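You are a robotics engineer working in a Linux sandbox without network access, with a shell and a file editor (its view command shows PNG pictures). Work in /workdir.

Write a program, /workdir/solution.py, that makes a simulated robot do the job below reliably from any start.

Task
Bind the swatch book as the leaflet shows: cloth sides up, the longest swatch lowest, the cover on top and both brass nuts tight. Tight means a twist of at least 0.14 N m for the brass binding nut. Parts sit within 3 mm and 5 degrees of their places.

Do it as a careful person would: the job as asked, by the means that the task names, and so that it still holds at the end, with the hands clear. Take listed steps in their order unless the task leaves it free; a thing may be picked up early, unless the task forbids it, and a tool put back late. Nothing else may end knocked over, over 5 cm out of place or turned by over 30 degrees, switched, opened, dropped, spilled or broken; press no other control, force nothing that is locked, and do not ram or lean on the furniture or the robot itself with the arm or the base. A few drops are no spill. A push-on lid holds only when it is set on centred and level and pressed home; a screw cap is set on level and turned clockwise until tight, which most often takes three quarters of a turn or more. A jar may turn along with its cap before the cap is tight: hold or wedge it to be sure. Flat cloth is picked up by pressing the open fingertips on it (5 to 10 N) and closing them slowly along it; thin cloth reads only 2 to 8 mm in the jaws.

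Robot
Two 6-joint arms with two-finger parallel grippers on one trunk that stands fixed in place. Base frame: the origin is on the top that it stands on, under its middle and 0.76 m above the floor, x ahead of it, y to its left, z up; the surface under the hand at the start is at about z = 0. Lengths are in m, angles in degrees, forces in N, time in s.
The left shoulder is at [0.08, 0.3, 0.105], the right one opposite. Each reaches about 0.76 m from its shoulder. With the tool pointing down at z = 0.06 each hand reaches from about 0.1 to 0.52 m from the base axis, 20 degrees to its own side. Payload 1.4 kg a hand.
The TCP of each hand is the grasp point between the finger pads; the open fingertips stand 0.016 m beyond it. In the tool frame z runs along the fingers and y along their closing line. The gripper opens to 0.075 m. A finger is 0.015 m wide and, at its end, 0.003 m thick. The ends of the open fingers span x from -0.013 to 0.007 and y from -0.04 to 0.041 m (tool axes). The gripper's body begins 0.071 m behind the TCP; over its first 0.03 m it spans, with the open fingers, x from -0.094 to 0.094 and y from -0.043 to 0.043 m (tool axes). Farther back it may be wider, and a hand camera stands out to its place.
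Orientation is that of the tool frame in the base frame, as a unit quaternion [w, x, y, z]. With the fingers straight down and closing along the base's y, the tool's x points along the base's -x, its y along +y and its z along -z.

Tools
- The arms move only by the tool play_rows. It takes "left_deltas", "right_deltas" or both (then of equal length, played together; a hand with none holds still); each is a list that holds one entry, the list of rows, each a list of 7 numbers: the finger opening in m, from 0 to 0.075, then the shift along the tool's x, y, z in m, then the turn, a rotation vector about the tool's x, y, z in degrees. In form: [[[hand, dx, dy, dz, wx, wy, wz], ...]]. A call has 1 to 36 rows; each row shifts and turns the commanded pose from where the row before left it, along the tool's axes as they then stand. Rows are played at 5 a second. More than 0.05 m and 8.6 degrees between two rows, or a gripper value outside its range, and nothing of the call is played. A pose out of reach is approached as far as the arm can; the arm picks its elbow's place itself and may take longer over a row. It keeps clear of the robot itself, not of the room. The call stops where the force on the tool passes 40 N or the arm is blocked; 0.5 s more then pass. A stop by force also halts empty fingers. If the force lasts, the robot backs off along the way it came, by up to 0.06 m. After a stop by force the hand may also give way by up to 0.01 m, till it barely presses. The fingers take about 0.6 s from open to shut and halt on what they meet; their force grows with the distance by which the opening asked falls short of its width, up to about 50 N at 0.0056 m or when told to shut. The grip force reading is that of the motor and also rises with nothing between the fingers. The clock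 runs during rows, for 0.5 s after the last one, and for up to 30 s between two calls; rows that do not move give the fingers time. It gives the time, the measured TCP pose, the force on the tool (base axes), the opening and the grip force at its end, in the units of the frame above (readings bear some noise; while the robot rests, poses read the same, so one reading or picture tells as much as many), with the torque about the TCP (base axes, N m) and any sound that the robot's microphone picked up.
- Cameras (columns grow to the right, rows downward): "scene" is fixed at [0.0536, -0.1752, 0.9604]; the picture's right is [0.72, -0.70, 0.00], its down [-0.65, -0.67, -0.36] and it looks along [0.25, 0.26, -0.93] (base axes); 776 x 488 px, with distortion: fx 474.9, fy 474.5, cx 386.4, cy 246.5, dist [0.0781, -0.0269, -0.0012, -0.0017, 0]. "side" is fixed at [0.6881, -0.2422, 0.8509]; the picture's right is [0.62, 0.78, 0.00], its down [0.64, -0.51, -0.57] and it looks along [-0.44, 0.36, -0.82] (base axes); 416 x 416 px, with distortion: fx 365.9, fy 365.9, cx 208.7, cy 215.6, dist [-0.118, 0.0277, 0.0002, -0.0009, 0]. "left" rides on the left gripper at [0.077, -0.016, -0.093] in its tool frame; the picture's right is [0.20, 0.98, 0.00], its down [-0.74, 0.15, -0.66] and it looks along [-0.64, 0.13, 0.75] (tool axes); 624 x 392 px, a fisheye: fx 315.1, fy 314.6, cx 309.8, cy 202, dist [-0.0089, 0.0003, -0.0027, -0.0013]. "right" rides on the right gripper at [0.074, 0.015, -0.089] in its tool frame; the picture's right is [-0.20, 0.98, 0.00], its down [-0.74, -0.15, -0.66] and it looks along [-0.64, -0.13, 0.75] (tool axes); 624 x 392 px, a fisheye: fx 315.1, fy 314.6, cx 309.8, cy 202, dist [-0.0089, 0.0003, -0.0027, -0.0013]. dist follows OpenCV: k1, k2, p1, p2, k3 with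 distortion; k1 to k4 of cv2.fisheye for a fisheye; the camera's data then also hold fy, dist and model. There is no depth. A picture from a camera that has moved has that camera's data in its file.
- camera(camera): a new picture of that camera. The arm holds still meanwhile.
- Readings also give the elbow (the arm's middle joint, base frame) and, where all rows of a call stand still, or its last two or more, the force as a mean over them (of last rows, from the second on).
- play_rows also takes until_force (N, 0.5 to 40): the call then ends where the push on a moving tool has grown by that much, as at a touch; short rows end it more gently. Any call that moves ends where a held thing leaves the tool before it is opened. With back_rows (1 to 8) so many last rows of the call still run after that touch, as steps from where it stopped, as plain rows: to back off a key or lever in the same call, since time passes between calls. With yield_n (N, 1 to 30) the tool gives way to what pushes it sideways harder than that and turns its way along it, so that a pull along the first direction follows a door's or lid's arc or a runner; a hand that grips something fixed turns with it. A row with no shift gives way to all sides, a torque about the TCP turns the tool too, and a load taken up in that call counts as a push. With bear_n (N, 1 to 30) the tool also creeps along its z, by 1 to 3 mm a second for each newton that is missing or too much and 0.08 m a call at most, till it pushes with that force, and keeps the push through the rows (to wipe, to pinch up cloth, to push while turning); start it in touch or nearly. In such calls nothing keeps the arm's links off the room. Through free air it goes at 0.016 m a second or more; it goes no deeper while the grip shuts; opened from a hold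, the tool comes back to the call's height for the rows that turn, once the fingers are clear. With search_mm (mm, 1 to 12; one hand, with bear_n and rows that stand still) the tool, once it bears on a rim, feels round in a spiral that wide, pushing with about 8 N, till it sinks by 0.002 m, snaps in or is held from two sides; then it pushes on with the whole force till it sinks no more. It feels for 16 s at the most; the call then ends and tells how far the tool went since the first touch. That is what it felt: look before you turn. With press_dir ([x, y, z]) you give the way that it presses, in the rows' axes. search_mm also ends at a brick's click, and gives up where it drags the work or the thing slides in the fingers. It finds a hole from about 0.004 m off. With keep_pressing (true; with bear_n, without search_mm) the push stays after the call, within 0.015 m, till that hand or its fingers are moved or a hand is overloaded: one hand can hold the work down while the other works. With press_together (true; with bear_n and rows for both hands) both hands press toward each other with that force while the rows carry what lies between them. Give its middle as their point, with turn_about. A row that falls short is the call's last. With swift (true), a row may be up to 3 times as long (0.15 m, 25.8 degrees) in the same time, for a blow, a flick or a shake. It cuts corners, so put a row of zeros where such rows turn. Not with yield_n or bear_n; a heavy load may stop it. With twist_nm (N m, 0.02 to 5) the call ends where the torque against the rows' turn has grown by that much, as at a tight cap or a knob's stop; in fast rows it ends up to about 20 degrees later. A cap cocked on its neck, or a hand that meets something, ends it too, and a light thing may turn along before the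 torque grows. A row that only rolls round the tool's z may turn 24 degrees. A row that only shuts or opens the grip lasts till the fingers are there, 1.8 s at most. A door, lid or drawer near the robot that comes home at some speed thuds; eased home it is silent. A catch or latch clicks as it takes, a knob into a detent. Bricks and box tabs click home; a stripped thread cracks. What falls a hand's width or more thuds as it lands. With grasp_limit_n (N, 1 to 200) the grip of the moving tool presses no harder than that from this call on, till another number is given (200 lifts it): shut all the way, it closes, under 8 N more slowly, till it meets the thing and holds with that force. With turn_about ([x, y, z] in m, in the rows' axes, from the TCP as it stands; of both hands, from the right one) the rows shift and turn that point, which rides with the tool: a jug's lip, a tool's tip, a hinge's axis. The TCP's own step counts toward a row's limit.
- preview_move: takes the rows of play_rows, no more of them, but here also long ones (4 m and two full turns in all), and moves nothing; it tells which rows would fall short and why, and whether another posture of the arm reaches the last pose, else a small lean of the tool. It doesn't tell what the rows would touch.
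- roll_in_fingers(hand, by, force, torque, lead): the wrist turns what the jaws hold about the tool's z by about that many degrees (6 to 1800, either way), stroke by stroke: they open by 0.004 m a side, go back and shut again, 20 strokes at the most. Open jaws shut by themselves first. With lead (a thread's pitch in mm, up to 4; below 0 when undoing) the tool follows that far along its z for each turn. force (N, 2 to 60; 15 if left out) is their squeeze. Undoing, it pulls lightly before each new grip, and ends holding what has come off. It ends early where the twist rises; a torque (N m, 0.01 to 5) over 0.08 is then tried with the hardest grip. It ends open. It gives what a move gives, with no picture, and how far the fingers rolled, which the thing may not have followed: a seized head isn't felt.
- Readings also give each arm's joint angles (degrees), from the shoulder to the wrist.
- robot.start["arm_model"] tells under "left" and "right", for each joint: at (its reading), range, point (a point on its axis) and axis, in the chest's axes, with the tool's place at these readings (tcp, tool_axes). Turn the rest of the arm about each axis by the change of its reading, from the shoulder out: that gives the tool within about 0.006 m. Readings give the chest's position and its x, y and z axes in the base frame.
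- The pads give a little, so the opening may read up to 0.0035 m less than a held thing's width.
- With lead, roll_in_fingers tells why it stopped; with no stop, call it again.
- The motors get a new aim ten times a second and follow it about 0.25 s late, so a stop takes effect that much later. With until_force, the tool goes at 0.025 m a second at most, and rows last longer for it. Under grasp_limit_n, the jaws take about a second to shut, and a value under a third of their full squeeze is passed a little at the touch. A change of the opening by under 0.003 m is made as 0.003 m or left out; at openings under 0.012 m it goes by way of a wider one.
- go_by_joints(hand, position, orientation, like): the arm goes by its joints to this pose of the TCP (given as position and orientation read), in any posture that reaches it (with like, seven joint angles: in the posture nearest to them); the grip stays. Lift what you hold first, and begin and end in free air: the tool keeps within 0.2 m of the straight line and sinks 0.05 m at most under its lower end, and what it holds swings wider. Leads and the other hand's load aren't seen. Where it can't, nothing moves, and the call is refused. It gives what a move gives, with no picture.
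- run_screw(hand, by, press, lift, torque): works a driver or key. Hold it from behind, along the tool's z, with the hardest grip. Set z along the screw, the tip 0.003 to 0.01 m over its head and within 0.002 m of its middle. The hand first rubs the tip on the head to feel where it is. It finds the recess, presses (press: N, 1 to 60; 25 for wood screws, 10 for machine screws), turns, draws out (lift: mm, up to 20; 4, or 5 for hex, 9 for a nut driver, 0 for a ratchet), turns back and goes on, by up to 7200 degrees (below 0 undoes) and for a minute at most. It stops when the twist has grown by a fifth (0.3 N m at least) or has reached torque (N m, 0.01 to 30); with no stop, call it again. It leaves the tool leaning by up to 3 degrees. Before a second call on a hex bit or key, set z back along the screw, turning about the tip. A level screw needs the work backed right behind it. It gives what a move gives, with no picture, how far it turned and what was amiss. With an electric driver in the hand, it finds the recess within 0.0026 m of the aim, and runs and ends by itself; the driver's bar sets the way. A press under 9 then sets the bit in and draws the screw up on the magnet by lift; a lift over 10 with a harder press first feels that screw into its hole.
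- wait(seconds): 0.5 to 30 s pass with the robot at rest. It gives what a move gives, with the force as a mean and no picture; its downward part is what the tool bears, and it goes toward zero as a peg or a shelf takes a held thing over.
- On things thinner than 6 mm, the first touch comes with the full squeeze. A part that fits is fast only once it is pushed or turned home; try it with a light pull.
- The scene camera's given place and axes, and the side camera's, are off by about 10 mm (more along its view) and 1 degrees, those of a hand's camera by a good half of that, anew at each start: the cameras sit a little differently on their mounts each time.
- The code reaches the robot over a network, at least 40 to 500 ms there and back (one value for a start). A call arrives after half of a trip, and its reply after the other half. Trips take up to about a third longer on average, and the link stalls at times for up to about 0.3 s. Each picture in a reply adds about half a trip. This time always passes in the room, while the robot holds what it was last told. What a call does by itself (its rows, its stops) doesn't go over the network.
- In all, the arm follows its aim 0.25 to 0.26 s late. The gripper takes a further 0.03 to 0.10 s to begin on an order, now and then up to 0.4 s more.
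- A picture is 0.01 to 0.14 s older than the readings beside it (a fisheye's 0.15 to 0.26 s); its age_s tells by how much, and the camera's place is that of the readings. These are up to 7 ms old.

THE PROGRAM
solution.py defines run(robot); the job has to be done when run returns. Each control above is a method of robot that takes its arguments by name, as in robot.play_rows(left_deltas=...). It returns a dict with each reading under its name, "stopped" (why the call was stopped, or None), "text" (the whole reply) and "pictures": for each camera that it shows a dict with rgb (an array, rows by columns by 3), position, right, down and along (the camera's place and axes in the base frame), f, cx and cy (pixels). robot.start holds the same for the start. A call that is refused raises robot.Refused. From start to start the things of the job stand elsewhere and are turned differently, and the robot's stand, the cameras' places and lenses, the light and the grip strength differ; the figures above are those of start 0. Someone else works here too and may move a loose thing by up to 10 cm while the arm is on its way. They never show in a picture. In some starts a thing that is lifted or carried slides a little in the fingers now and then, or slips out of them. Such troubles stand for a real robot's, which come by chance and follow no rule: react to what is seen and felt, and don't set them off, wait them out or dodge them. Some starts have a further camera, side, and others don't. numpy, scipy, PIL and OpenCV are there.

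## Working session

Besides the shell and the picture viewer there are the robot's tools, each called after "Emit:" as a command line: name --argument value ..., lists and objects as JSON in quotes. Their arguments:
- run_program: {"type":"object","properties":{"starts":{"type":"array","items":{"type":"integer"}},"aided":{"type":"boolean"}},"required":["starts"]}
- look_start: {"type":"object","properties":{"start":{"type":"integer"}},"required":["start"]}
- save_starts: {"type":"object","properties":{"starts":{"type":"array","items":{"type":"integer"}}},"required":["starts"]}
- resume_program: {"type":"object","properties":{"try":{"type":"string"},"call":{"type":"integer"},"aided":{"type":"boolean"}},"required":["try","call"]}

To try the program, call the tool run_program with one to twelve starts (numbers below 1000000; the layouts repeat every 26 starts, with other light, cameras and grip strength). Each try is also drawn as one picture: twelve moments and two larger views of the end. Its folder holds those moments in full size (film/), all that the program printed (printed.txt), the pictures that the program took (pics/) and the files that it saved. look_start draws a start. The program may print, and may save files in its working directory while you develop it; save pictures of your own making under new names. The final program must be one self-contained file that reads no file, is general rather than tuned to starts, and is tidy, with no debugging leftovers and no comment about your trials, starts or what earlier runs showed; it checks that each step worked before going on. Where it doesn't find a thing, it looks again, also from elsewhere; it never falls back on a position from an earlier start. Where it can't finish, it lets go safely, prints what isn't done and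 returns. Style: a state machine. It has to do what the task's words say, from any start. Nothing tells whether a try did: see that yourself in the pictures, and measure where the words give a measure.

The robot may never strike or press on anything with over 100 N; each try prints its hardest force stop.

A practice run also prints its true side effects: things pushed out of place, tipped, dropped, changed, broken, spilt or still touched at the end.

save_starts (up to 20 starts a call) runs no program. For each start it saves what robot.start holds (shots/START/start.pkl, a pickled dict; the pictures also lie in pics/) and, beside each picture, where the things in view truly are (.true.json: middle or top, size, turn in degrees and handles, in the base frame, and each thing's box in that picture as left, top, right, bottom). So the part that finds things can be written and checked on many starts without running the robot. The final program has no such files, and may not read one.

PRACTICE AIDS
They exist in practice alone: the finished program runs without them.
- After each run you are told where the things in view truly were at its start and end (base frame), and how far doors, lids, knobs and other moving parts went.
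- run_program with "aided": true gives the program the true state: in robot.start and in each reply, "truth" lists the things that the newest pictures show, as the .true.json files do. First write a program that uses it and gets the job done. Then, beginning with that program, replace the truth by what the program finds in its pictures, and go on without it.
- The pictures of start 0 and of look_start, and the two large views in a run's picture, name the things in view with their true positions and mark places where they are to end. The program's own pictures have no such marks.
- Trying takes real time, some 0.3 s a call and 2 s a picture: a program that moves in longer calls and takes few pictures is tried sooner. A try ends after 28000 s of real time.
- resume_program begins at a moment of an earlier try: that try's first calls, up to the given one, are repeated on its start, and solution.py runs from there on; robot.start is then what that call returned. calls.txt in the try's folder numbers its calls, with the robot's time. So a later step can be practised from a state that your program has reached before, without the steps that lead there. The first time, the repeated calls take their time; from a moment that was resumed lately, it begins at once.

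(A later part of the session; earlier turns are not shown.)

```bash
cd /workdir && wc -l src/*.py && cat src/a_head.py
```

```text
  204 src/a_head.py
  147 src/b_picture.py
  160 src/c_find.py
  287 src/d_arm.py
  123 src/e_parts.py
  592 src/f_binder.py
 1513 total
"""Bind the canvas swatch book: swatches, longest first, then the cover and the two nuts."""
from dataclasses import dataclass
from functools import partial
from itertools import chain, islice, product

import cv2
import numpy as np
from scipy.spatial import cKDTree
from scipy.spatial.transform import Rotation

MM = 0.001
DEG = np.pi / 180


# --------------------------------------------------------------------------------------------
# Poses are 4 x 4 matrices. A twist is a rotation vector followed by a shift.
# --------------------------------------------------------------------------------------------

def pose(axes=None, origin=(0, 0, 0)):
    result = np.eye(4)
    if axes is not None:
        result[:3, :3] = axes
    result[:3, 3] = origin
    return result


def twist(vector):
    return pose(cv2.Rodrigues(np.array(vector[:3], float))[0], vector[3:])


def untwist(frame):
    return np.r_[Rotation.from_matrix(frame[:3, :3]).as_rotvec(), frame[:3, 3]]


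def shift(x=0.0, y=0.0, z=0.0):
    return pose(None, (x, y, z))


def turn(x=0.0, y=0.0, z=0.0):
    return twist((x, y, z, 0, 0, 0))


def inverse(frame):
    return pose(frame[:3, :3].T, -frame[:3, :3].T @ frame[:3, 3])


def carry(frame, points):
    return np.asarray(points, float) @ frame[:3, :3].T + frame[:3, 3]


def flat(x, y, z, yaw):
    return shift(x, y, z) @ turn(z=yaw)


def yaw_of(frame):
    return np.arctan2(frame[1, 0], frame[0, 0])


def tilt_of(frame):
    return np.arccos(np.clip(frame[2, 2], -1, 1))


def levelled(frame, z):
    return flat(frame[0, 3], frame[1, 3], z, yaw_of(frame))


def apart(one, other):
    return np.linalg.norm((one - other)[:2, 3])


def wrapped(angle):
    return (angle + np.pi) % (2 * np.pi) - np.pi


def adjoint(frame):
    """The matrix that takes a twist from the frame's own axes to its parent's."""
    axes, origin = frame[:3, :3], frame[:3, 3]
    return np.block([[axes, np.zeros((3, 3))], [np.cross(origin, axes.T).T, axes]])


def spread(tilt, yaw, across, height):
    """The covariance of a twist with these standard deviations."""
    return np.diag(np.square([tilt, tilt, yaw, across, across, height]))


def blend(start, end, share):
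    step = untwist(inverse(start) @ end)
    return start @ twist(step * share)


# --------------------------------------------------------------------------------------------
# The kit. A plate's frame lies in its top face, midway between its holes, with x to its free
# end. The jig's frame lies on the table, midway between its posts, with x along the book.
# --------------------------------------------------------------------------------------------

LENGTHS = [length * MM for length in (175, 164, 153, 142, 131, 120, 109, 98, 87)]
WIDTH, THICKNESS, LABEL = 55 * MM, 4 * MM, 9.5 * MM
HOLES, HOLE_RADIUS, SPINE = (-24 * MM, 24 * MM), 3.5 * MM, -37 * MM
POST_TOP, POST_RADIUS, BACK_TOP, REST_TOP = 57 * MM, 2.66 * MM, 11 * MM, 13 * MM
NUT_RADIUS, NUT_HEIGHT, NUT_HEAD, NUT_BORE = 10.4 * MM, 14 * MM, 9 * MM, 2.9 * MM
THREAD_PITCH, THREAD_TURNS = 1 * MM, 5.6
JIG_MIDDLE = 53.25 * MM
BENCH = (0.0, 0.62), (-0.38, 0.64)
LEAFLET_FOOT, LEAFLET_LEAN = 0.52, 0.5

FINGER_EDGES = np.array([[4.23, 0.25, 17.18], [-7.57, -0.34, 14.56], [-55.45, 2.44, -39.83],
                         [5.78, 2.55, 16.25], [5.87, 7.42, -11.16], [6.0, 21.48, -45.13]]) * MM
FINGERTIP, WIDE_OPEN, TRAVEL = 16 * MM, 75 * MM, 100 * MM
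HAND = np.array(list(product((-0.094, 0.094), (-0.043, 0.043), (-0.071, -0.12))))
DOWNWARD, PADS = pose(np.diag([-1.0, 1.0, -1.0])), shift(z=10 * MM)
ROUGHLY = spread(3 * DEG, 3 * DEG, 0.02, 0.015)


# --------------------------------------------------------------------------------------------
# Outlines: what a camera at `eye` sees of a thing, as named runs of points with tangents.
# --------------------------------------------------------------------------------------------

def line(start, end, count, margin=2 * MM):
    start, end = np.array(start, float), np.array(end, float)
    length = np.linalg.norm(end - start)
    along = (end - start) / length
    steps = np.linspace(margin, length - margin, count)[:, None]
    return np.hstack([start + steps * along, np.tile(along, (count, 1))])


def arc(centre, radius, count, middle=0.0, span=2 * np.pi):
    angle = middle + ((np.arange(count) + 0.5) / count - 0.5) * span
    cos, sin, zero = np.cos(angle), np.sin(angle), np.zeros(count)
    return np.c_[np.array(centre) + radius * np.c_[cos, sin, zero], -sin, cos, zero]


def cylinder_sides(x, radius, low, high, eye, count):
    away = np.arctan2(-eye[1], x - eye[0])
    touch = np.pi / 2 + np.arcsin(min(1.0, radius / max(np.hypot(eye[1], x - eye[0]), MM)))
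    feet = [(x + radius * np.cos(angle), radius * np.sin(angle)) for angle in (away - touch, away + touch)]
    return np.vstack([line((*foot, low), (*foot, high), count, MM) for foot in feet]), away


def plate_outline(length, eye, with_end=True):
    end, half = SPINE + length, WIDTH / 2
    count = round(length / (3.5 * MM))
    runs = {"spine": line((SPINE, half, 0), (SPINE, -half, 0), 18),
            "near": line((SPINE, -half, 0), (end, -half, 0), count),
            "far": line((end, half, 0), (SPINE, half, 0), count),
            "hole 0": arc((HOLES[0], 0, 0), HOLE_RADIUS, 20),
            "hole 1": arc((HOLES[1], 0, 0), HOLE_RADIUS, 20)}
    if with_end:
        runs["end"] = line((end, -half, 0), (end, half, 0), 14)
    return runs


def jig_outline(eye):
    inner, rails, board = np.array([[91.15, 29.6, 10.1], [103.2, 39.95, 10.1], [104.9, 43.0, 5.5]]) * MM
    middle = np.array([JIG_MIDDLE, 0, 0])
    runs = {"inner": [], "outer": []}
    for axis, count in ((0, 16), (1, 40)):
        for sign in (1, -1):
            out = sign * (eye - middle)[axis]
            outermost = max((rails, board, board * (1, 1, 0)),
                            key=lambda edge: (edge[axis] - out) / (eye[2] - edge[2]))
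            for name, edge in (("inner", inner), ("outer", outermost)):
                ends = np.tile(edge, (2, 1))
                ends[:, axis] *= sign
                ends[0, 1 - axis] *= -1
                runs[name].append(line(*(ends + middle), count, 4 * MM))
    return {name: np.vstack(parts) for name, parts in runs.items()}


def posts_outline(stack_top, indices, eye):
    runs = {}
    for index in indices:
        sides, away = cylinder_sides(HOLES[index], POST_RADIUS, stack_top, POST_TOP - 3 * MM, eye, 12)
        tip = arc((HOLES[index], 0, POST_TOP), 2.05 * MM, 8, away, 2.4)
        runs[f"post {index}"] = np.vstack([sides, tip])
    return runs


def nut_outline(eye):
    """The nut's frame lies in its top face."""
    sides, away = cylinder_sides(0, NUT_RADIUS, -NUT_HEAD, 0, eye, 4)
    return {"rim": arc((0, 0, 0), NUT_RADIUS, 48), "bore": arc((0, 0, 0), NUT_BORE, 20),
            "wall": np.vstack([sides, arc((0, 0, -NUT_HEAD), NUT_RADIUS, 14, away + np.pi, 110 * DEG)])}


def finger_outline(opening, eye):
    corner = FINGER_EDGES + (0, opening / 2, 0)
    run = np.vstack([line(corner[0], corner[1], 6, 1.5 * MM), line(corner[1], corner[2], 20, 3 * MM),
                     line(corner[3], corner[4], 12, 1.5 * MM), line(corner[4], corner[5], 20, 3 * MM),
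                     line(corner[0], corner[3], 2, 0.5 * MM)])
    return {"one": run, "other": run * (1, -1, 1, 1, -1, 1)}


def box_edges(x_range, y_range, z_range):
    """Points along the top and bottom rims of a box."""
    corners = [(x_range[0], y_range[0]), (x_range[1], y_range[0]), (x_range[1], y_range[1]), (x_range[0], y_range[1])]
    return np.vstack([line((*corners[i - 1], z), (*corners[i], z), 12, 0)[:, :3] for i in range(4) for z in z_range])


def patch(x_range, half_width):
    """Points that cover a level rectangle."""
    xs, ys = (np.linspace(low, high, int((high - low) / (8 * MM)) + 2) for low, high in (x_range, (-half_width, half_width)))
    return np.array([(x, y, 0) for x in xs for y in ys])
```

```bash
cd /workdir && cat src/d_arm.py src/e_parts.py
```

```text
# --------------------------------------------------------------------------------------------
# An arm: kinematics, calibration from what its camera sees, and motion
# --------------------------------------------------------------------------------------------

class Setback(Exception):
    """A step did not work as meant."""


class Arm:
    JOINTS = [0, 1, 3, 4, 5, 6]
    # Calibration: joint offsets, joint sag per lever, camera mount, the jig's x, y and yaw.
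    PRIOR = np.r_[np.zeros(6), 0, -0.03, -0.03, -0.15, -0.15, 0, np.zeros(9)]
    PRIOR_SPREAD = np.r_[[0.025] * 6, 1e-6, 0.05, 0.05, 0.15, 0.15, 1e-6, [0.008] * 3, [0.006] * 3, 0.02, 0.02, 0.03]
    FRICTION = 0.2 * DEG
    PLAY = spread(0.12 * DEG, 0.12 * DEG, 0.6 * MM, 0.4 * MM)

    def __init__(self, robot, side):
        self.robot, self.side = robot, side
        start = robot.start
        model = start["arm_model"][side]
        chest = pose(np.array(start["chest axes"]).T, start["chest position"])
        self.home = np.radians(model["at"])[self.JOINTS]
        self.limits = np.radians(model["range"])[self.JOINTS]
        self.points = carry(chest, np.array(model["point"])[self.JOINTS])
        axes = np.array(model["axis"])[self.JOINTS] @ chest[:3, :3].T
        self.axes = axes / np.linalg.norm(axes, axis=1, keepdims=True)
        self.home_tool = chest @ pose(Rotation.from_matrix(np.array(model["tool_axes"]).T).as_matrix(), model["tcp"])
        self.take(start)
        self.command = self.read_tool
        self.trim = np.zeros(6)
        self.jaws = self.sent_jaws = WIDE_OPEN
        self.stopped = False
        self.nominal_mount = inverse(self.read_tool) @ camera_pose(start["pictures"][side])
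        self.calibration = self.PRIOR.copy()
        self.sightings = []
        self.mount_fits = []
        self.first_jig = None

    # Kinematics

    def chain(self, joints):
        """The tool's pose, and each joint's twist in the base frame."""
        frame, twists = np.eye(4), np.empty((6, 6))
        for index, (point, axis, angle) in enumerate(zip(self.points, self.axes, joints - self.home)):
            (x, y, z), (a, b, c) = frame[:3, :3] @ point + frame[:3, 3], frame[:3, :3] @ axis
            twists[:, index] = a, b, c, y * c - z * b, z * a - x * c, x * b - y * a
            rotation = cv2.Rodrigues(axis * angle)[0]
            frame = frame @ pose(rotation, point - rotation @ point)
        return frame @ self.home_tool, twists

    def levers(self, joints):
        tool, twists = self.chain(joints)
        x, y, _ = carry(tool, (-0.04, 0, -0.12))
        return twists[5] + twists[0] * y - twists[1] * x

    def true_chain(self, joints):
        return self.chain(joints + self.calibration[:6] + self.calibration[6:12] * self.levers(joints))

    def solve(self, goal, joints, chain=None):
        """Joints near the given ones that put the tool at the goal, and how far they miss it."""
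        joints, scale = joints.copy(), np.repeat([0.2, 1.0], 3)
        for _ in range(25):
            tool, twists = (chain or self.true_chain)(joints)
            error = untwist(inverse(tool) @ goal) * scale
            if np.linalg.norm(error) < 2e-5:
                break
            jacobian = (adjoint(inverse(tool)) @ twists) * scale[:, None]
            step = np.linalg.solve(jacobian.T @ jacobian + 2e-5 * np.eye(6), jacobian.T @ error)
            joints += step * min(1.0, 0.4 / (np.abs(step).max() + 1e-9))
        return joints, np.linalg.norm(error)

    def posture(self, goal):
        """The elbow-up joints for a tool pose, and the angle by which they keep off their limits."""
        bearing = np.arctan2(*(carry(goal, (-0.044, 0, -0.185)) - self.points[0])[1::-1])
        seed = np.radians([0, 25, 80, 70, 90, 0])
        seed[0] = bearing * np.sign(self.axes[0, 2])
        seed[5] = wrapped(yaw_of(goal) - bearing - np.pi) * np.sign(self.axes[5, 2])
        joints, miss = self.solve(goal, seed)
        room = np.minimum(joints - self.limits[:, 0], self.limits[:, 1] - joints) - (0, 0, 12 * DEG, 0, 0, 0)
        return joints, room.min() if miss < 0.5 * MM else -np.inf

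    def reaches(self, *goals):
        return all(self.posture(goal)[1] > 2 * DEG for goal in goals)

    def has_room(self, *goals):
        """Whether the robot's own body leaves the hand room to go to these poses, and a little nearer."""
        outward = goals[-1][:2, 3] - self.points[0, :2]
        if np.linalg.norm(outward) > 0.21:
            return True
        postures = [self.posture(shift(*-5 * MM * outward / np.linalg.norm(outward)) @ goal)[0] for goal in goals]
        poses = [self.chain(joints + self.trim)[0] for joints in self.curve(self.joints, postures[0])[::4] + postures]
        rows = [self.row(start, end) for start, end in zip([self.command] + poses, poses)]
        return "body" not in self.robot.preview_move(**{f"{self.side}_deltas": [rows]})["text"]

    # Calibration

    @property
    def mount(self):
        return self.nominal_mount @ twist(self.calibration[12:18])

    @property
    def jig(self):
        x, y, yaw = self.calibration[18:]
        return self.first_jig @ flat(x, y, 0, yaw)

    @property
    def jig_sights(self):
        return sum(sighting[-1] is None for sighting in self.sightings)

    @property
    def tool(self):
        return self.true_chain(self.joints)[0]

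    def learn_mount(self, picture):
        """Find the camera's place on the hand from the fingers in its picture."""
        outline, guess = partial(finger_outline, self.opening), inverse(self.nominal_mount)
        lever = adjoint(self.nominal_mount)
        doubt = lever @ np.diag(self.PRIOR_SPREAD[12:18] ** 2) @ lever.T
        starts = [picture.best_shift(outline, shift(z=depth) @ guess, guess[:2, :3], 11 * MM, MM, picture.lens)
                  for depth in np.arange(-15, 16, 6) * MM]
        fit = max((picture.fit(outline, guess, doubt, 6, picture.lens, start) for start in starts), key=Fit.count)
        if min(fit.share("one"), fit.share("other")) < 0.6:
            return False
        self.mount_fits.append((untwist(guess @ inverse(fit.in_camera)), lever.T @ fit.information @ lever))
        self.calibrate()
        return True

    def learn(self, picture, fit, height=None):
        """Calibrate with a sight of the jig, or of a thing that lies level at a known height."""
        noise = np.linalg.inv(fit.information + np.linalg.inv(spread(0.5, 0.5, 0.1, 0.1))) + self.PLAY
        if height is not None:
            noise += spread(0.15 * DEG, 1.0, 1.0, 0.3 * MM)
        self.sightings.append((picture.joints, self.levers(picture.joints), fit.in_camera, np.linalg.inv(noise), height))
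        self.calibrate()
        picture.eye = self.true_chain(picture.joints)[0] @ self.mount

    def calibrate(self):
        for _ in range(3):
            normal = np.diag(self.PRIOR_SPREAD ** -2)
            gradient = normal @ (self.calibration - self.PRIOR)
            for value, information in self.mount_fits:
                normal[12:18, 12:18] += information
                gradient[12:18] += information @ (self.calibration[12:18] - value)
            for joints, levers, in_camera, information, height in self.sightings:
                tool, twists = self.chain(joints + self.calibration[:6] + self.calibration[6:12] * levers)
                seen = tool @ self.mount @ in_camera
                error = untwist(inverse(self.jig if height is None else levelled(seen, height)) @ seen)
                moves = adjoint(inverse(seen)) @ twists
                jig_moves = -np.eye(6)[:, [3, 4, 2]] * (height is None)
                jacobian = np.hstack([moves, moves * levers, adjoint(inverse(in_camera)), jig_moves])
                weight = information / max(1.0, np.sqrt(error @ information @ error / 12))
                normal += jacobian.T @ weight @ jacobian
                gradient += jacobian.T @ weight @ error
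            self.calibration = self.calibration - np.linalg.solve(normal, gradient)

    # Readings

    def take(self, reply):
        side = self.side
        w, x, y, z = reply[f"{side}_orientation"]
        self.read_tool = pose(Rotation.from_quat([x, y, z, w]).as_matrix(), reply[f"{side}_position"])
        rough = np.radians(reply[f"{side}_joint angles"])[self.JOINTS]
        self.joints = self.solve(self.read_tool, rough, self.chain)[0]
        self.opening = reply[f"{side}_opening"]
        self.force = np.array(reply.get(f"{side}_mean force", reply[f"{side}_wrist_force"]))
        self.reply = reply

    def picture_from(self, data):
        picture = Picture(data, self.tool @ self.mount)
        picture.joints = self.joints
        camera = inverse(self.mount)
        bodies = [box_edges((-0.09, 0.012), (-0.07, 0.07), (-0.1, -0.066))]
        corner = FINGER_EDGES + (0, self.opening / 2, 0)
        base = np.array([[6 * MM, self.opening / 2, -0.056], corner[5] + (0, 2 * MM, -9 * MM), corner[5] + (-0.05, 0, -0.02)])
        for part in (corner[[0, 1, 2, 3, 4]], np.vstack([corner[[1, 2, 4, 5]], base])):
            bodies += [part, part * (1, -1, 1)]
        picture.clear = picture.without(*(carry(camera, body) for body in bodies))
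        return picture

    def look(self):
        return self.picture_from(self.robot.camera(camera=self.side)["pictures"][self.side])

    # Motion

    def row(self, start, end):
        step = untwist(inverse(start) @ end)
        return [float(value) for value in (self.jaws, *step[3:], *np.degrees(step[:3]))]

    def play(self, poses, hold, **options):
        """Set the jaws, then lead the command through these poses (as read); tell whether it got to the last."""
        frames = [self.command] * (1 if self.jaws == self.sent_jaws else 2)
        most = 20 * DEG if options.get("swift") else 8.4 * DEG
        for goal in poses:
            last, step = frames[-1], untwist(inverse(frames[-1]) @ goal)
            count = max(1, int(np.ceil(max(np.linalg.norm(step[:3]) / most, np.linalg.norm(step[3:]) / 0.045))))
            frames += [blend(last, goal, (index + 1) / count) for index in range(count)]
        frames += frames[-1:] * hold
        return all(self.play_rows(frames[first:first + 37], **options) for first in range(0, len(frames) - 1, 36))

    def play_rows(self, frames, **options):
        rows = [self.row(start, end) for start, end in zip(frames, frames[1:])]
        self.take(self.robot.play_rows(**{f"{self.side}_deltas": [rows]}, **options))
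        lag = untwist(inverse(frames[-1]) @ self.read_tool)
        self.stopped = bool(self.reply["stopped"] or "out of reach" in self.reply["text"]
                            or np.linalg.norm(lag[3:]) > 0.025 or np.linalg.norm(lag[:3]) > 6 * DEG)
        self.command, self.sent_jaws = frames[-1], self.jaws
        if self.stopped:
            self.resync()
        return not self.stopped

    def resync(self):
        """Infer the command from where the arm rests."""
        self.command = self.chain(self.joints + self.trim)[0]

    def follow(self, path, hold=1, **options):
        """Move along a path of joints, leading each by what its friction would make it trail."""
        poses = []
        for last, joints in zip([self.joints] + path, path):
            lead = self.trim + self.FRICTION * np.clip((joints - last) / (0.1 * DEG), -1, 1)
            poses.append(self.chain(np.clip(joints + lead, *(self.limits + (DEG, -DEG)).T))[0])
        return self.play(poses, hold, **options)

    def retrim(self, joints):
        self.trim = np.clip(self.trim + 0.4 * (joints - self.joints), -1.5 * DEG, 1.5 * DEG)

    def straight(self, *goals, step=0.02, angle=8.01 * DEG):
        """The path of joints for straight lines through true tool poses."""
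        path, last = [self.joints], self.tool
        for goal in goals:
            way = untwist(inverse(last) @ goal)
            count = max(1, int(np.ceil(max(np.linalg.norm(way[:3]) / angle, np.linalg.norm(way[3:]) / step))))
            for index in range(count):
                path.append(self.solve(blend(last, goal, (index + 1) / count), path[-1])[0])
            last = goal
        return path[1:]

    def glide(self, *goals, step=0.02, hold=1):
        if not self.follow(self.straight(*goals, step=step), hold):
            raise Setback(f"the {self.side} arm was stopped: {self.reply['stopped']}")

    def curve(self, first, final):
        """The path of joints round the arm's base, with the tool's height changing evenly."""
        start, goal = self.true_chain(first)[0], self.true_chain(final)[0]
        count = int(max(np.abs(final - first).max() / (6.5 * DEG), np.linalg.norm((goal - start)[:3, 3]) / 0.028)) + 2
        path = []
        for share in (np.arange(count) + 1) / count:
            share -= 0.3 * np.sin(2 * np.pi * share) / (2 * np.pi)
            joints = first + share * (final - first)
            frame = self.true_chain(joints)[0]
            frame[0, 3] = min(frame[0, 3], max(start[0, 3], goal[0, 3], LEAFLET_FOOT - 0.07))
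            frame[2, 3] = max(frame[2, 3], start[2, 3] + share * (goal[2, 3] - start[2, 3]))
            path.append(self.solve(frame, joints)[0])
        return path

    def swing(self, final):
        """Move through free air to these joints, rising first if the hand is low."""
        path = self.straight(self.raised()) if self.tool[2, 3] < TRAVEL - 0.015 else []
        if not self.follow(path + self.curve((path or [self.joints])[-1], final), 2):
            raise Setback(f"the {self.side} arm was stopped on its way: {self.reply['stopped']}")
        self.retrim(final)

    def swing_to(self, goal):
        self.swing(self.posture(goal)[0])

    def raised(self):
        return shift(z=max(0.0, TRAVEL - self.tool[2, 3])) @ self.tool

    def miss(self, goal):
        return np.linalg.norm(untwist(inverse(self.tool) @ goal) * (0.03, 0.03, 0.03, 1, 1, 0.5))

    def settle(self, goal, tolerance=0.6 * MM, tries=4):
        """Nudge the tool, in free air, until it rests on the goal."""
        for _ in range(tries):
            if self.miss(goal) < tolerance:
                break
            self.glide(goal)
            self.retrim(self.solve(goal, self.joints)[0])

    def set_jaws(self, opening, **options):
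        self.jaws, self.sent_jaws = opening, None
        self.play([], 0, **options)

    def let_go(self, opening):
        strained = self.stopped
        self.set_jaws(opening)
        if strained:
            self.resync()
# --------------------------------------------------------------------------------------------
# The parts, and how the hand takes them. A grip is the tool's pose in the part's frame.
# --------------------------------------------------------------------------------------------

def stack_top(layers):
    return BACK_TOP + layers * THICKNESS


def pinch(x, depth, yaw, pitch):
    """The grip that has the fingertips this deep below the part's top face."""
    return flat(x, 0, -depth, yaw) @ DOWNWARD @ turn(y=pitch) @ shift(z=-FINGERTIP)


def fingertip_height(tool):
    return carry(tool, FINGER_EDGES[:2])[:, 2].min()


def clearance(points, obstacles):
    return obstacles.query(points[:, :2])[0].min()


class Plate:
    """A swatch or the cover; `layer` counts up from the book's back."""
    width, height, gap, squeeze, size_doubt = WIDTH, THICKNESS, WIDE_OPEN, 25, 0.002
    levels = (THICKNESS, REST_TOP + THICKNESS)
    posts, bores, sink = (0, 1), HOLES, 3.2 * MM
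    find = staticmethod(find_plates)

    def __init__(self, layer):
        self.length = LENGTHS[layer]
        self.name = "the cover" if self.length == LENGTHS[-1] else f"the swatch of {self.length / MM:.0f} mm"
        self.middle = SPINE + self.length / 2
        self.seat = shift(z=stack_top(layer + 1))
        self.outline = partial(plate_outline, self.length)
        self.body = box_edges((SPINE, SPINE + self.length), (-WIDTH / 2, WIDTH / 2), (-THICKNESS, 0))
        self.footprint = patch((SPINE, SPINE + self.length), WIDTH / 2 + 12 * MM)

    def grips(self, frame, obstacles):
        """Across the plate, from either end; first the upright ones at its middle, which reach between the rest's rails."""
        deep = min(THICKNESS + 3 * MM, (frame @ shift(self.middle))[2, 3] + 0.5 * MM)
        ways = product((0, -0.03, 0.03, -0.05, 0.05), (0, -8, 8, -15, 15, -21, 21))
        return [(frame, pinch(self.middle + offset, THICKNESS if abs(offset) == 0.03 else deep, yaw, pitch * DEG))
                for offset, pitch in sorted(ways, key=lambda way: abs(way[1]) + 18 * bool(way[0]) - 20 * abs(way[0]))
                if abs(offset) < self.length / 2 - 0.012 for yaw in (0, np.pi)]

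    def shows(self, fit):
        edges = "near", "far", "spine", "end"
        return fit.share("near", "far") > 0.7 and fit.share(*edges) > 0.7 and fit.count(*edges) > 35


class Nut:
    """A binding nut, for the post with this index."""
    length, width, height, gap, squeeze, size_doubt = 0.0, 2 * NUT_RADIUS, NUT_HEIGHT, 40 * MM, 200, 0.025
    turning_gap, light_squeeze, twist = 35 * MM, 15, 0.2
    levels, middle, depth, bores, sink = (NUT_HEIGHT,), 0.0, 10.5 * MM, (0.0,), 2.4 * MM
    find, outline = staticmethod(find_nuts), staticmethod(nut_outline)
    body = np.vstack([arc((0, 0, z), NUT_RADIUS, 16)[:, :3] for z in (-NUT_HEIGHT, 0)])
    footprint = patch((-NUT_RADIUS, NUT_RADIUS), NUT_RADIUS)

    def __init__(self, post):
        self.name = ("the first nut", "the second nut")[post]
        self.posts = (post,)
        self.seat = shift(HOLES[post], 0, stack_top(len(LENGTHS)) + NUT_HEIGHT)

    def grips(self, frame, obstacles):
        """From all sides, first those that keep the fingers off other things and the hand off the leaflet."""
        fingers = np.array([(x, y, 0) for x in (-8 * MM, 4 * MM, 16 * MM) for y in (-25 * MM, 25 * MM)])

        def cost(option):
            turned, grip = option
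            past_leaflet = (carry(turned @ grip, HAND) @ (1, 0, -LEAFLET_LEAN)).max() - LEAFLET_FOOT
            room = min(clearance(carry(turned, fingers), obstacles), 15 * MM)
            return 2 * max(0.0, past_leaflet) - 3 * room + 0.04 * abs(grip[2, 0]) + 2 * MM * abs(turned[0, 0])

        frames = [flat(*frame[:3, 3], yaw) for yaw in np.arange(0, 360, 15) * DEG]
        grips = [pinch(0, self.depth, 0, pitch * DEG) for pitch in (0, -10, 10, -20, 20)]
        return sorted(product(frames, grips), key=cost)

    def turning_grip(self, arm, frame):
        """The grip that allows this arm the longest stroke on the post, and the yaws of that stroke."""
        grips = [pinch(0, self.depth, 0, pitch * DEG) for pitch in (0, -8, 8)]
        grip, yaws = max(((grip, sweep(arm, frame, inverse(grip))) for grip in grips), key=lambda option: min(len(option[1]), 18))
        if len(yaws) < 4:
            raise Setback("the arm cannot turn it")
        return grip, yaws

    def shows(self, fit):
        return fit.share("rim") > 0.6 and fit.share("rim", "bore") > 0.55 and fit.count() > 35


def view_of(arm, part, frame, grip):
    """The tool's pose, drawn back from a grip and kept off the arm's base, at which its camera sees the whole part."""
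    back = np.sign(grip[0, 0]) * max(0.0, part.length / 2 - 0.04)
    off_middle = (grip @ shift(z=FINGERTIP))[0, 3] - part.middle
    view = frame @ shift(back - off_middle) @ grip @ shift(z=-0.07)
    outward = view[:2, 3] - arm.points[0, :2]
    return shift(*outward * max(0.0, 0.14 / np.linalg.norm(outward) - 1)) @ view


def upright(held, most):
    """The hold as it would be if the part had swung no farther than this between the pads."""
    swing = np.arctan2(-held[0, 2], -held[2, 2])
    return PADS @ turn(y=np.clip(swing, -most, most) - swing) @ inverse(PADS) @ held


def sweep(arm, axis, held):
    """The yaws, clockwise, through which this arm can turn a nut on an axis without letting go."""
    middle = np.arctan2(*(axis[:2, 3] - arm.points[0, :2])[::-1])
    yaws = middle + np.arange(104, -105, -8) * DEG
    good = np.r_[0, [arm.reaches(flat(*axis[:3, 3], yaw) @ inverse(held)) for yaw in yaws], 0]
    first, last = max(np.flatnonzero(np.diff(good)).reshape(-1, 2), key=np.ptp, default=(0, 0))
    return yaws[first:last]


@dataclass
class Plan:
    """How to take a part; `stopover` is where to set it down for another grip, if that is needed."""
    arm: Arm
    frame: np.ndarray
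    grip: np.ndarray
    stopover: np.ndarray = None
```

```bash
cd /workdir && sed -n 1,300p src/f_binder.py
```

```text
# --------------------------------------------------------------------------------------------
# The job, as a state machine: each state does one step, checks it and returns the next state
# --------------------------------------------------------------------------------------------

PARKED = np.radians((0, -20, 95, 85, 90, 0))
VIEWPOINTS = [(side, np.radians(joints)) for side, joints in (
    ("left", (68, 8, 67, 85, 90, -25)), ("left", (55, -10, 85, 85, 90, -40)), ("left", (20, -20, 95, 85, 90, -70)),
    ("left", (-12, -20, 95, 85, 90, -100)), ("left", (-40, -15, 90, 85, 90, -110)), ("left", (-5, -20, 95, 85, 90, -10)),
    ("left", (15, -20, 95, 85, 90, 90)), ("right", (-55, -10, 85, 85, 90, 40)), ("right", (-25, -20, 95, 85, 90, -90)),
    ("right", (-10, -20, 95, 85, 90, 80)))]
VIEWPOINT_CHANGE = np.radians((-8, 5, -5, 0, 0, 7))
NUDGES = np.array([(0, 0), (0, 0), (-2.5, 0), (2.5, 0), (0, -2.5), (0, 2.5)]) * MM
WIGGLE = np.vstack([arc((0, 0, -5.5 * MM), 2.5 * MM, 10)[:, :3], (0, 0, -6.5 * MM)])
MOST_SETBACKS, MOST_STEPS = 8, 200


class Binder:
    def __init__(self, robot):
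        self.robot = robot
        self.arms = {side: Arm(robot, side) for side in ("left", "right")}
        self.arm = self.arms["left"]
        self.todo = [Plate(layer) for layer in range(len(LENGTHS))] + [Nut(post) for post in (0, 1)]
        self.done = []
        self.spots, self.rests = [], []
        self.back = np.eye(4)
        self.plan = self.held = self.first_held = self.nut = None
        self.surveys = self.steps = self.setbacks = self.presses = self.turns = 0
        self.at_book = False

    def run(self):
        state = self.prepare
        while state:
            self.steps += 1
            try:
                state = state()
            except (Setback, self.robot.Refused) as trouble:
                print(f"Setback with {self.part.name}: {trouble}")
                self.setbacks += 1
                state = self.recover
            if self.setbacks > MOST_SETBACKS or self.steps > MOST_STEPS:
                state = self.give_up()

    @property
    def part(self):
        return self.todo[0]

    @property
    def layers(self):
        return min(len(self.done), len(LENGTHS))

    def book(self, arm=None):
        return (arm or self.arm).jig @ self.back

    # Looking

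    def use(self, arm):
        """Make this the working arm, with the other one out of the way."""
        for other in self.arms.values():
            if other is not arm:
                self.park(other)
        self.arm = arm

    @staticmethod
    def park(arm):
        if np.abs(arm.joints - PARKED).max() > 5 * DEG:
            arm.swing(PARKED)

    def pictures_all_round(self):
        change = VIEWPOINT_CHANGE * (0, 1, -1)[self.surveys % 3]
        self.surveys += 1
        for side, joints in VIEWPOINTS:
            self.use(self.arms[side])
            self.arm.swing(joints + change)
            yield self.arm.look()
        self.park(self.arm)
        for camera in {"scene", "side"} & set(self.robot.start["pictures"]):
            yield Picture(self.robot.camera(camera=camera)["pictures"][camera])

    def is_bound(self, spot, eye):
        """Whether a sight is that of the book itself."""
        if spot.length == 0:
            places = [self.book() @ part.seat for part in self.done[len(LENGTHS):]]
        elif abs(np.sin(yaw_of(spot.frame) - yaw_of(self.book()))) < 0.2:
            places = [self.book() @ shift(x, 0, stack_top(self.layers)) for x in np.arange(-0.03, 0.13, 0.01)]
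        else:
            places = []
        ray = (spot.frame - eye)[:3, 3] / spot.distance
        return any(np.linalg.norm(np.cross(ray, (place - eye)[:3, 3])) < 8 * MM + 0.025 * spot.distance
                   and (spot.distance > 0.28 or spot.frame[2, 3] < place[2, 3] + 20 * MM) for place in places)

    def notice(self, picture, finders, height=0.012):
        """Note the loose parts in a picture; nearer sights overrule farther ones."""
        seen = []
        for spot in (spot for find in finders for spot in find(picture, height)):
            if spot.frame[0, 3] > LEAFLET_FOOT + 0.045 or self.is_bound(spot, picture.eye):
                continue
            same = [old for old in self.spots if (old.length == 0) == (spot.length == 0)
                    and apart(old.frame, spot.frame) < 0.015 + 0.04 * max(old.distance, spot.distance)]
            if not any(old in seen or (np.isnan(old.length), old.distance) < (np.isnan(spot.length), spot.distance)
                       for old in same):
                self.spots = [old for old in self.spots if old not in same] + [spot]
                seen.append(spot)
        return seen

    def forget(self, frame):
        self.spots = [spot for spot in self.spots
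                      if apart(spot.frame, frame) > 0.03 or spot.mismatch(self.part) == np.inf]

    def see_book(self, picture, parts):
        """Calibrate on the jig, and measure the posts: the book's back has some play in it."""
        arm, camera = self.arm, inverse(picture.eye)
        hiding = [] if self.held is None else [carry(inverse(arm.mount) @ self.held, self.part.body)]
        bound = [carry(camera @ self.book() @ part.seat, part.body) for part in parts]
        fit = picture.fit(jig_outline, camera @ arm.jig, spread(DEG, DEG, 4 * MM, 3 * MM), 6, picture.without(*hiding, *bound))
        if fit.share() > 0.65 and fit.count() > 30:
            arm.learn(picture, fit)
        layers = min(len(parts), len(LENGTHS))
        if layers == len(LENGTHS):
            cover = parts[layers - 1]
            fit = picture.fit(cover.outline, inverse(picture.eye) @ self.book() @ cover.seat,
                              spread(DEG, DEG, 2 * MM, 2 * MM), 4, picture.without(*hiding, *bound[layers:]))
            if cover.shows(fit):
                arm.learn(picture, fit, cover.seat[2, 3])
        if len(parts) - layers == len(HOLES):
            return
        outline = partial(posts_outline, stack_top(layers), range(len(parts) - layers, len(HOLES)))
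        mask = picture.without(*hiding)
        guess = inverse(picture.eye) @ self.book()
        start = picture.best_shift(outline, guess, np.eye(3)[:2], 4 * MM, 0.5 * MM, mask)
        doubt = spread(0.1 * DEG, DEG, 2 * MM, 0.2 * MM)
        fit = max((picture.fit(outline, guess, doubt, 3, mask, frame) for frame in (guess, start)), key=lambda fit: fit.score)
        if fit.share() > 0.65 and fit.count() > 14:
            seen = inverse(arm.jig) @ picture.eye @ fit.in_camera @ shift(z=POST_TOP)
            self.back = levelled(seen, 0)

    def measure_held(self, picture):
        """Measure how the part lies in the fingers, for it may have slid or swung; tell whether it shows."""
        arm, part = self.arm, self.part
        mask = picture.clear if isinstance(part, Plate) else picture.lens
        guess, pads = inverse(arm.mount) @ self.held, inverse(self.held) @ PADS
        lever = adjoint(pads)
        doubt = lever @ np.diag(np.square([1.5 * DEG, 20 * DEG, 1.5 * DEG, 15 * MM, 1.5 * MM, 15 * MM])) @ lever.T
        starts = [guess] + [picture.best_shift(part.outline, guess @ pads @ turn(y=swing * DEG) @ inverse(pads),
                                               pads[:3, [0, 2]].T, 12 * MM, MM, mask) for swing in (0, -7, 7, -15, 15, -25, 25)]
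        fit = max((picture.fit(part.outline, guess, doubt, 4, mask, start) for start in starts), key=lambda fit: fit.score)
        if part.shows(fit):
            expected = inverse(arm.mount) @ self.first_held
            slide = 0.5 * MM + 0.4 * np.linalg.norm((fit.in_camera - expected)[:3, 3])
            self.held = arm.mount @ fit.drawn_to(expected, spread(1, 1, slide, slide), part.size_doubt)
        return part.shows(fit)

    def see_held(self):
        picture = self.arm.look()
        if not (self.is_holding() and self.measure_held(picture)):
            raise Setback("it is not in the fingers as it should be")
        return picture

    def see_nut(self, height_doubt):
        """Measure the nut on its post; tell whether it is there."""
        picture, part = self.arm.look(), self.part
        to_go = max(0.0, THREAD_TURNS - self.turns) * THREAD_PITCH
        expected = inverse(picture.eye) @ self.book() @ part.seat @ shift(z=to_go)
        starts = [expected @ shift(z=height) for height in np.arange(-4, 9, 2) * MM]
        fit = max((picture.fit(part.outline, start, spread(DEG, 0.1 * DEG, 2 * MM, 2 * MM), 5, picture.lens) for start in starts),
                  key=lambda fit: fit.score)
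        nut = picture.eye @ fit.drawn_to(expected, spread(1, 1, 1.2 * MM, height_doubt), part.size_doubt)
        self.nut = levelled(nut, nut[2, 3])
        return part.shows(fit) and apart(nut, self.book() @ part.seat) < 5 * MM

    def is_holding(self):
        return self.arm.jaws == 0 and abs(self.arm.opening - self.part.width) < 5 * MM

    # Planning

    def obstacles(self, apart_from=None):
        """What is known to stand on the bench, save the part at this frame."""
        points = [carry(self.arm.jig @ shift(JIG_MIDDLE), patch((-0.125, 0.125), 0.043))] + self.rests
        points += [spot.footprint() for spot in self.spots if apart_from is None or apart(spot.frame, apart_from) > 10 * MM]
        points += [arm.points[0] + patch((-0.06, 0.04), 0.1) for arm in self.arms.values()]
        return cKDTree(np.vstack(points)[:, :2])

    def entry(self, arm, held):
        """Where the part is when it just touches the tips of its posts; None if the arm cannot work there."""
        part = self.part
        seat = self.book(arm) @ part.seat
        if tilt_of(held @ DOWNWARD) > 26 * DEG or abs(inverse(held)[0, 3] - part.middle) > 22 * MM:
            return None
        for yaw in sweep(arm, seat, held)[:-8] if isinstance(part, Nut) else [yaw_of(seat)]:
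            entry = flat(*seat[:2, 3], POST_TOP + part.height, yaw)
            if arm.reaches(levelled(entry, seat[2, 3]) @ inverse(held), shift(z=0.03) @ entry @ inverse(held)):
                return entry
        return None

    def pickups(self, frame, arms, obstacles, direct):
        """The ways to take the part from this place; direct ones also bring it onto its posts."""
        part = self.part
        for (turned, grip), arm in product(part.grips(frame, obstacles), arms):
            stations = view_of(arm, part, turned, grip), shift(z=0.035) @ turned @ grip, turned @ grip, shift(z=0.07) @ turned @ grip
            if (arm.reaches(*stations) and not (direct and self.entry(arm, inverse(grip)) is None)
                    and arm.has_room(*stations)):
                yield Plan(arm, turned, grip)

    def stopover(self, arm, held):
        """A free place on the bench where this arm can set the part down and from where it can be bound."""
        part, jig, obstacles = self.part, arm.jig, self.obstacles()
        places = [flat(x, y, part.height, yaw_of(jig) + yaw) @ shift(-part.middle) for x, y, yaw
                  in product(np.arange(0.15, 0.47, 0.015), np.arange(-0.1, 0.4, 0.02), np.arange(0, 360, 30) * DEG)]
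        rooms = [min(clearance(carry(place, part.footprint), obstacles), 35 * MM) for place in places]
        askew = [abs(wrapped(yaw_of(place) - yaw_of(jig))) for place in places]
        for index in np.argsort([0.05 * apart(place, jig) + 0.005 * angle - room for place, room, angle in zip(places, rooms, askew)]):
            stations = shift(z=0.08) @ places[index] @ inverse(held), places[index] @ inverse(held)
            if (rooms[index] > 10 * MM and arm.reaches(*stations) and arm.has_room(*stations)
                    and any(self.pickups(places[index], self.arms.values(), obstacles, direct=True))):
                return places[index]
        return None

    def plan_for(self, frame, *choices):
        """A direct plan, from the first choice of arms that has one, or else one with a stopover."""
        obstacles = self.obstacles(frame)
        for arms in choices:
            if plan := next(self.pickups(frame, arms, obstacles, direct=True), None):
                return plan
        for plan in islice(self.pickups(frame, choices[-1], obstacles, direct=False), 6):
            plan.stopover = self.stopover(plan.arm, inverse(plan.grip))
            if plan.stopover is not None:
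                return plan
        self.forget(frame)
        raise Setback("no arm can take it from where it lies")

    # States: getting ready

    def prepare(self):
        for arm in self.arms.values():
            if not arm.learn_mount(arm.picture_from(self.robot.start["pictures"][arm.side])):
                self.park(arm)
                arm.learn_mount(arm.look())
        return self.locate_jig

    def locate_jig(self):
        for picture in chain([Picture(self.robot.start["pictures"]["scene"])], self.pictures_all_round()):
            if fit := find_jig(picture):
                for arm in self.arms.values():
                    arm.first_jig = levelled(picture.eye @ fit.in_camera, 0)
                self.calibrate_on_jig(self.arms["left"])
                return self.survey
        raise Setback("the jig is not to be seen")

    def calibrate_on_jig(self, arm):
        self.use(arm)
        views = [(x, y, yaw + back) for back in (0, 180) for x, y, yaw in ((0, 0, 0), (0.01, 0.03, 35), (0.01, -0.03, -30))]
        for x, y, yaw in views:
            view = arm.jig @ flat(x + 0.1 * (abs(yaw) > 90), y, 0.11, yaw * DEG) @ DOWNWARD
            if arm.jig_sights < 3 and arm.reaches(view):
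                arm.swing_to(view)
                picture = arm.look()
                if fit := find_jig(picture):
                    arm.learn(picture, fit)
        if not arm.jig_sights:
            raise Setback("the jig is not where it seemed to be")

    def survey(self):
        """Look all round: at first for the whole kit, later only for the part that is missing."""
        if self.setbacks > MOST_SETBACKS / 2:
            self.spots = []
        from_scratch = not self.spots
        for picture in self.pictures_all_round():
            self.notice(picture, (find_plates, find_nuts))
            found = any(spot.mismatch(self.part) < 6 * MM for spot in self.spots)
            if found and (not from_scratch or sum(np.isfinite(spot.length) for spot in self.spots) >= len(self.todo)):
                break
        if all(spot.mismatch(self.part) == np.inf for spot in self.spots):
            raise Setback("it is not to be seen")
        return self.choose

    # States: fetching a part

    def choose(self):
        if not self.todo:
            return self.finish
        spot = min(self.spots, key=lambda spot: spot.mismatch(self.part) + 0.01 * spot.distance, default=None)
        if spot is None or spot.mismatch(self.part) == np.inf:
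            return self.survey
        self.plan = self.plan_for(spot.frame if spot.distance < 0.28 else levelled(spot.frame, self.part.levels[-1]),
                                  self.arms.values())
        return self.approach

    def approach(self):
        """Look at the part from close by: it may be another one, or have been moved."""
        part, plan, arm = self.part, self.plan, self.plan.arm
        if plan.stopover is None and not arm.jig_sights:
            self.calibrate_on_jig(arm)
        self.use(arm)
        arm.jaws = part.gap
        arm.swing_to(view_of(arm, part, plan.frame, plan.grip))
        picture = arm.look()
        self.forget(plan.frame)
        seen = self.notice(picture, [part.find], max(0.012, plan.frame[2, 3] - 0.004))
        spot = min((spot for spot in seen if spot.mismatch(part) < 6 * MM), key=lambda spot: apart(spot.frame, plan.frame), default=None)
        if spot is None:
            raise Setback("it is not where it was seen")
```

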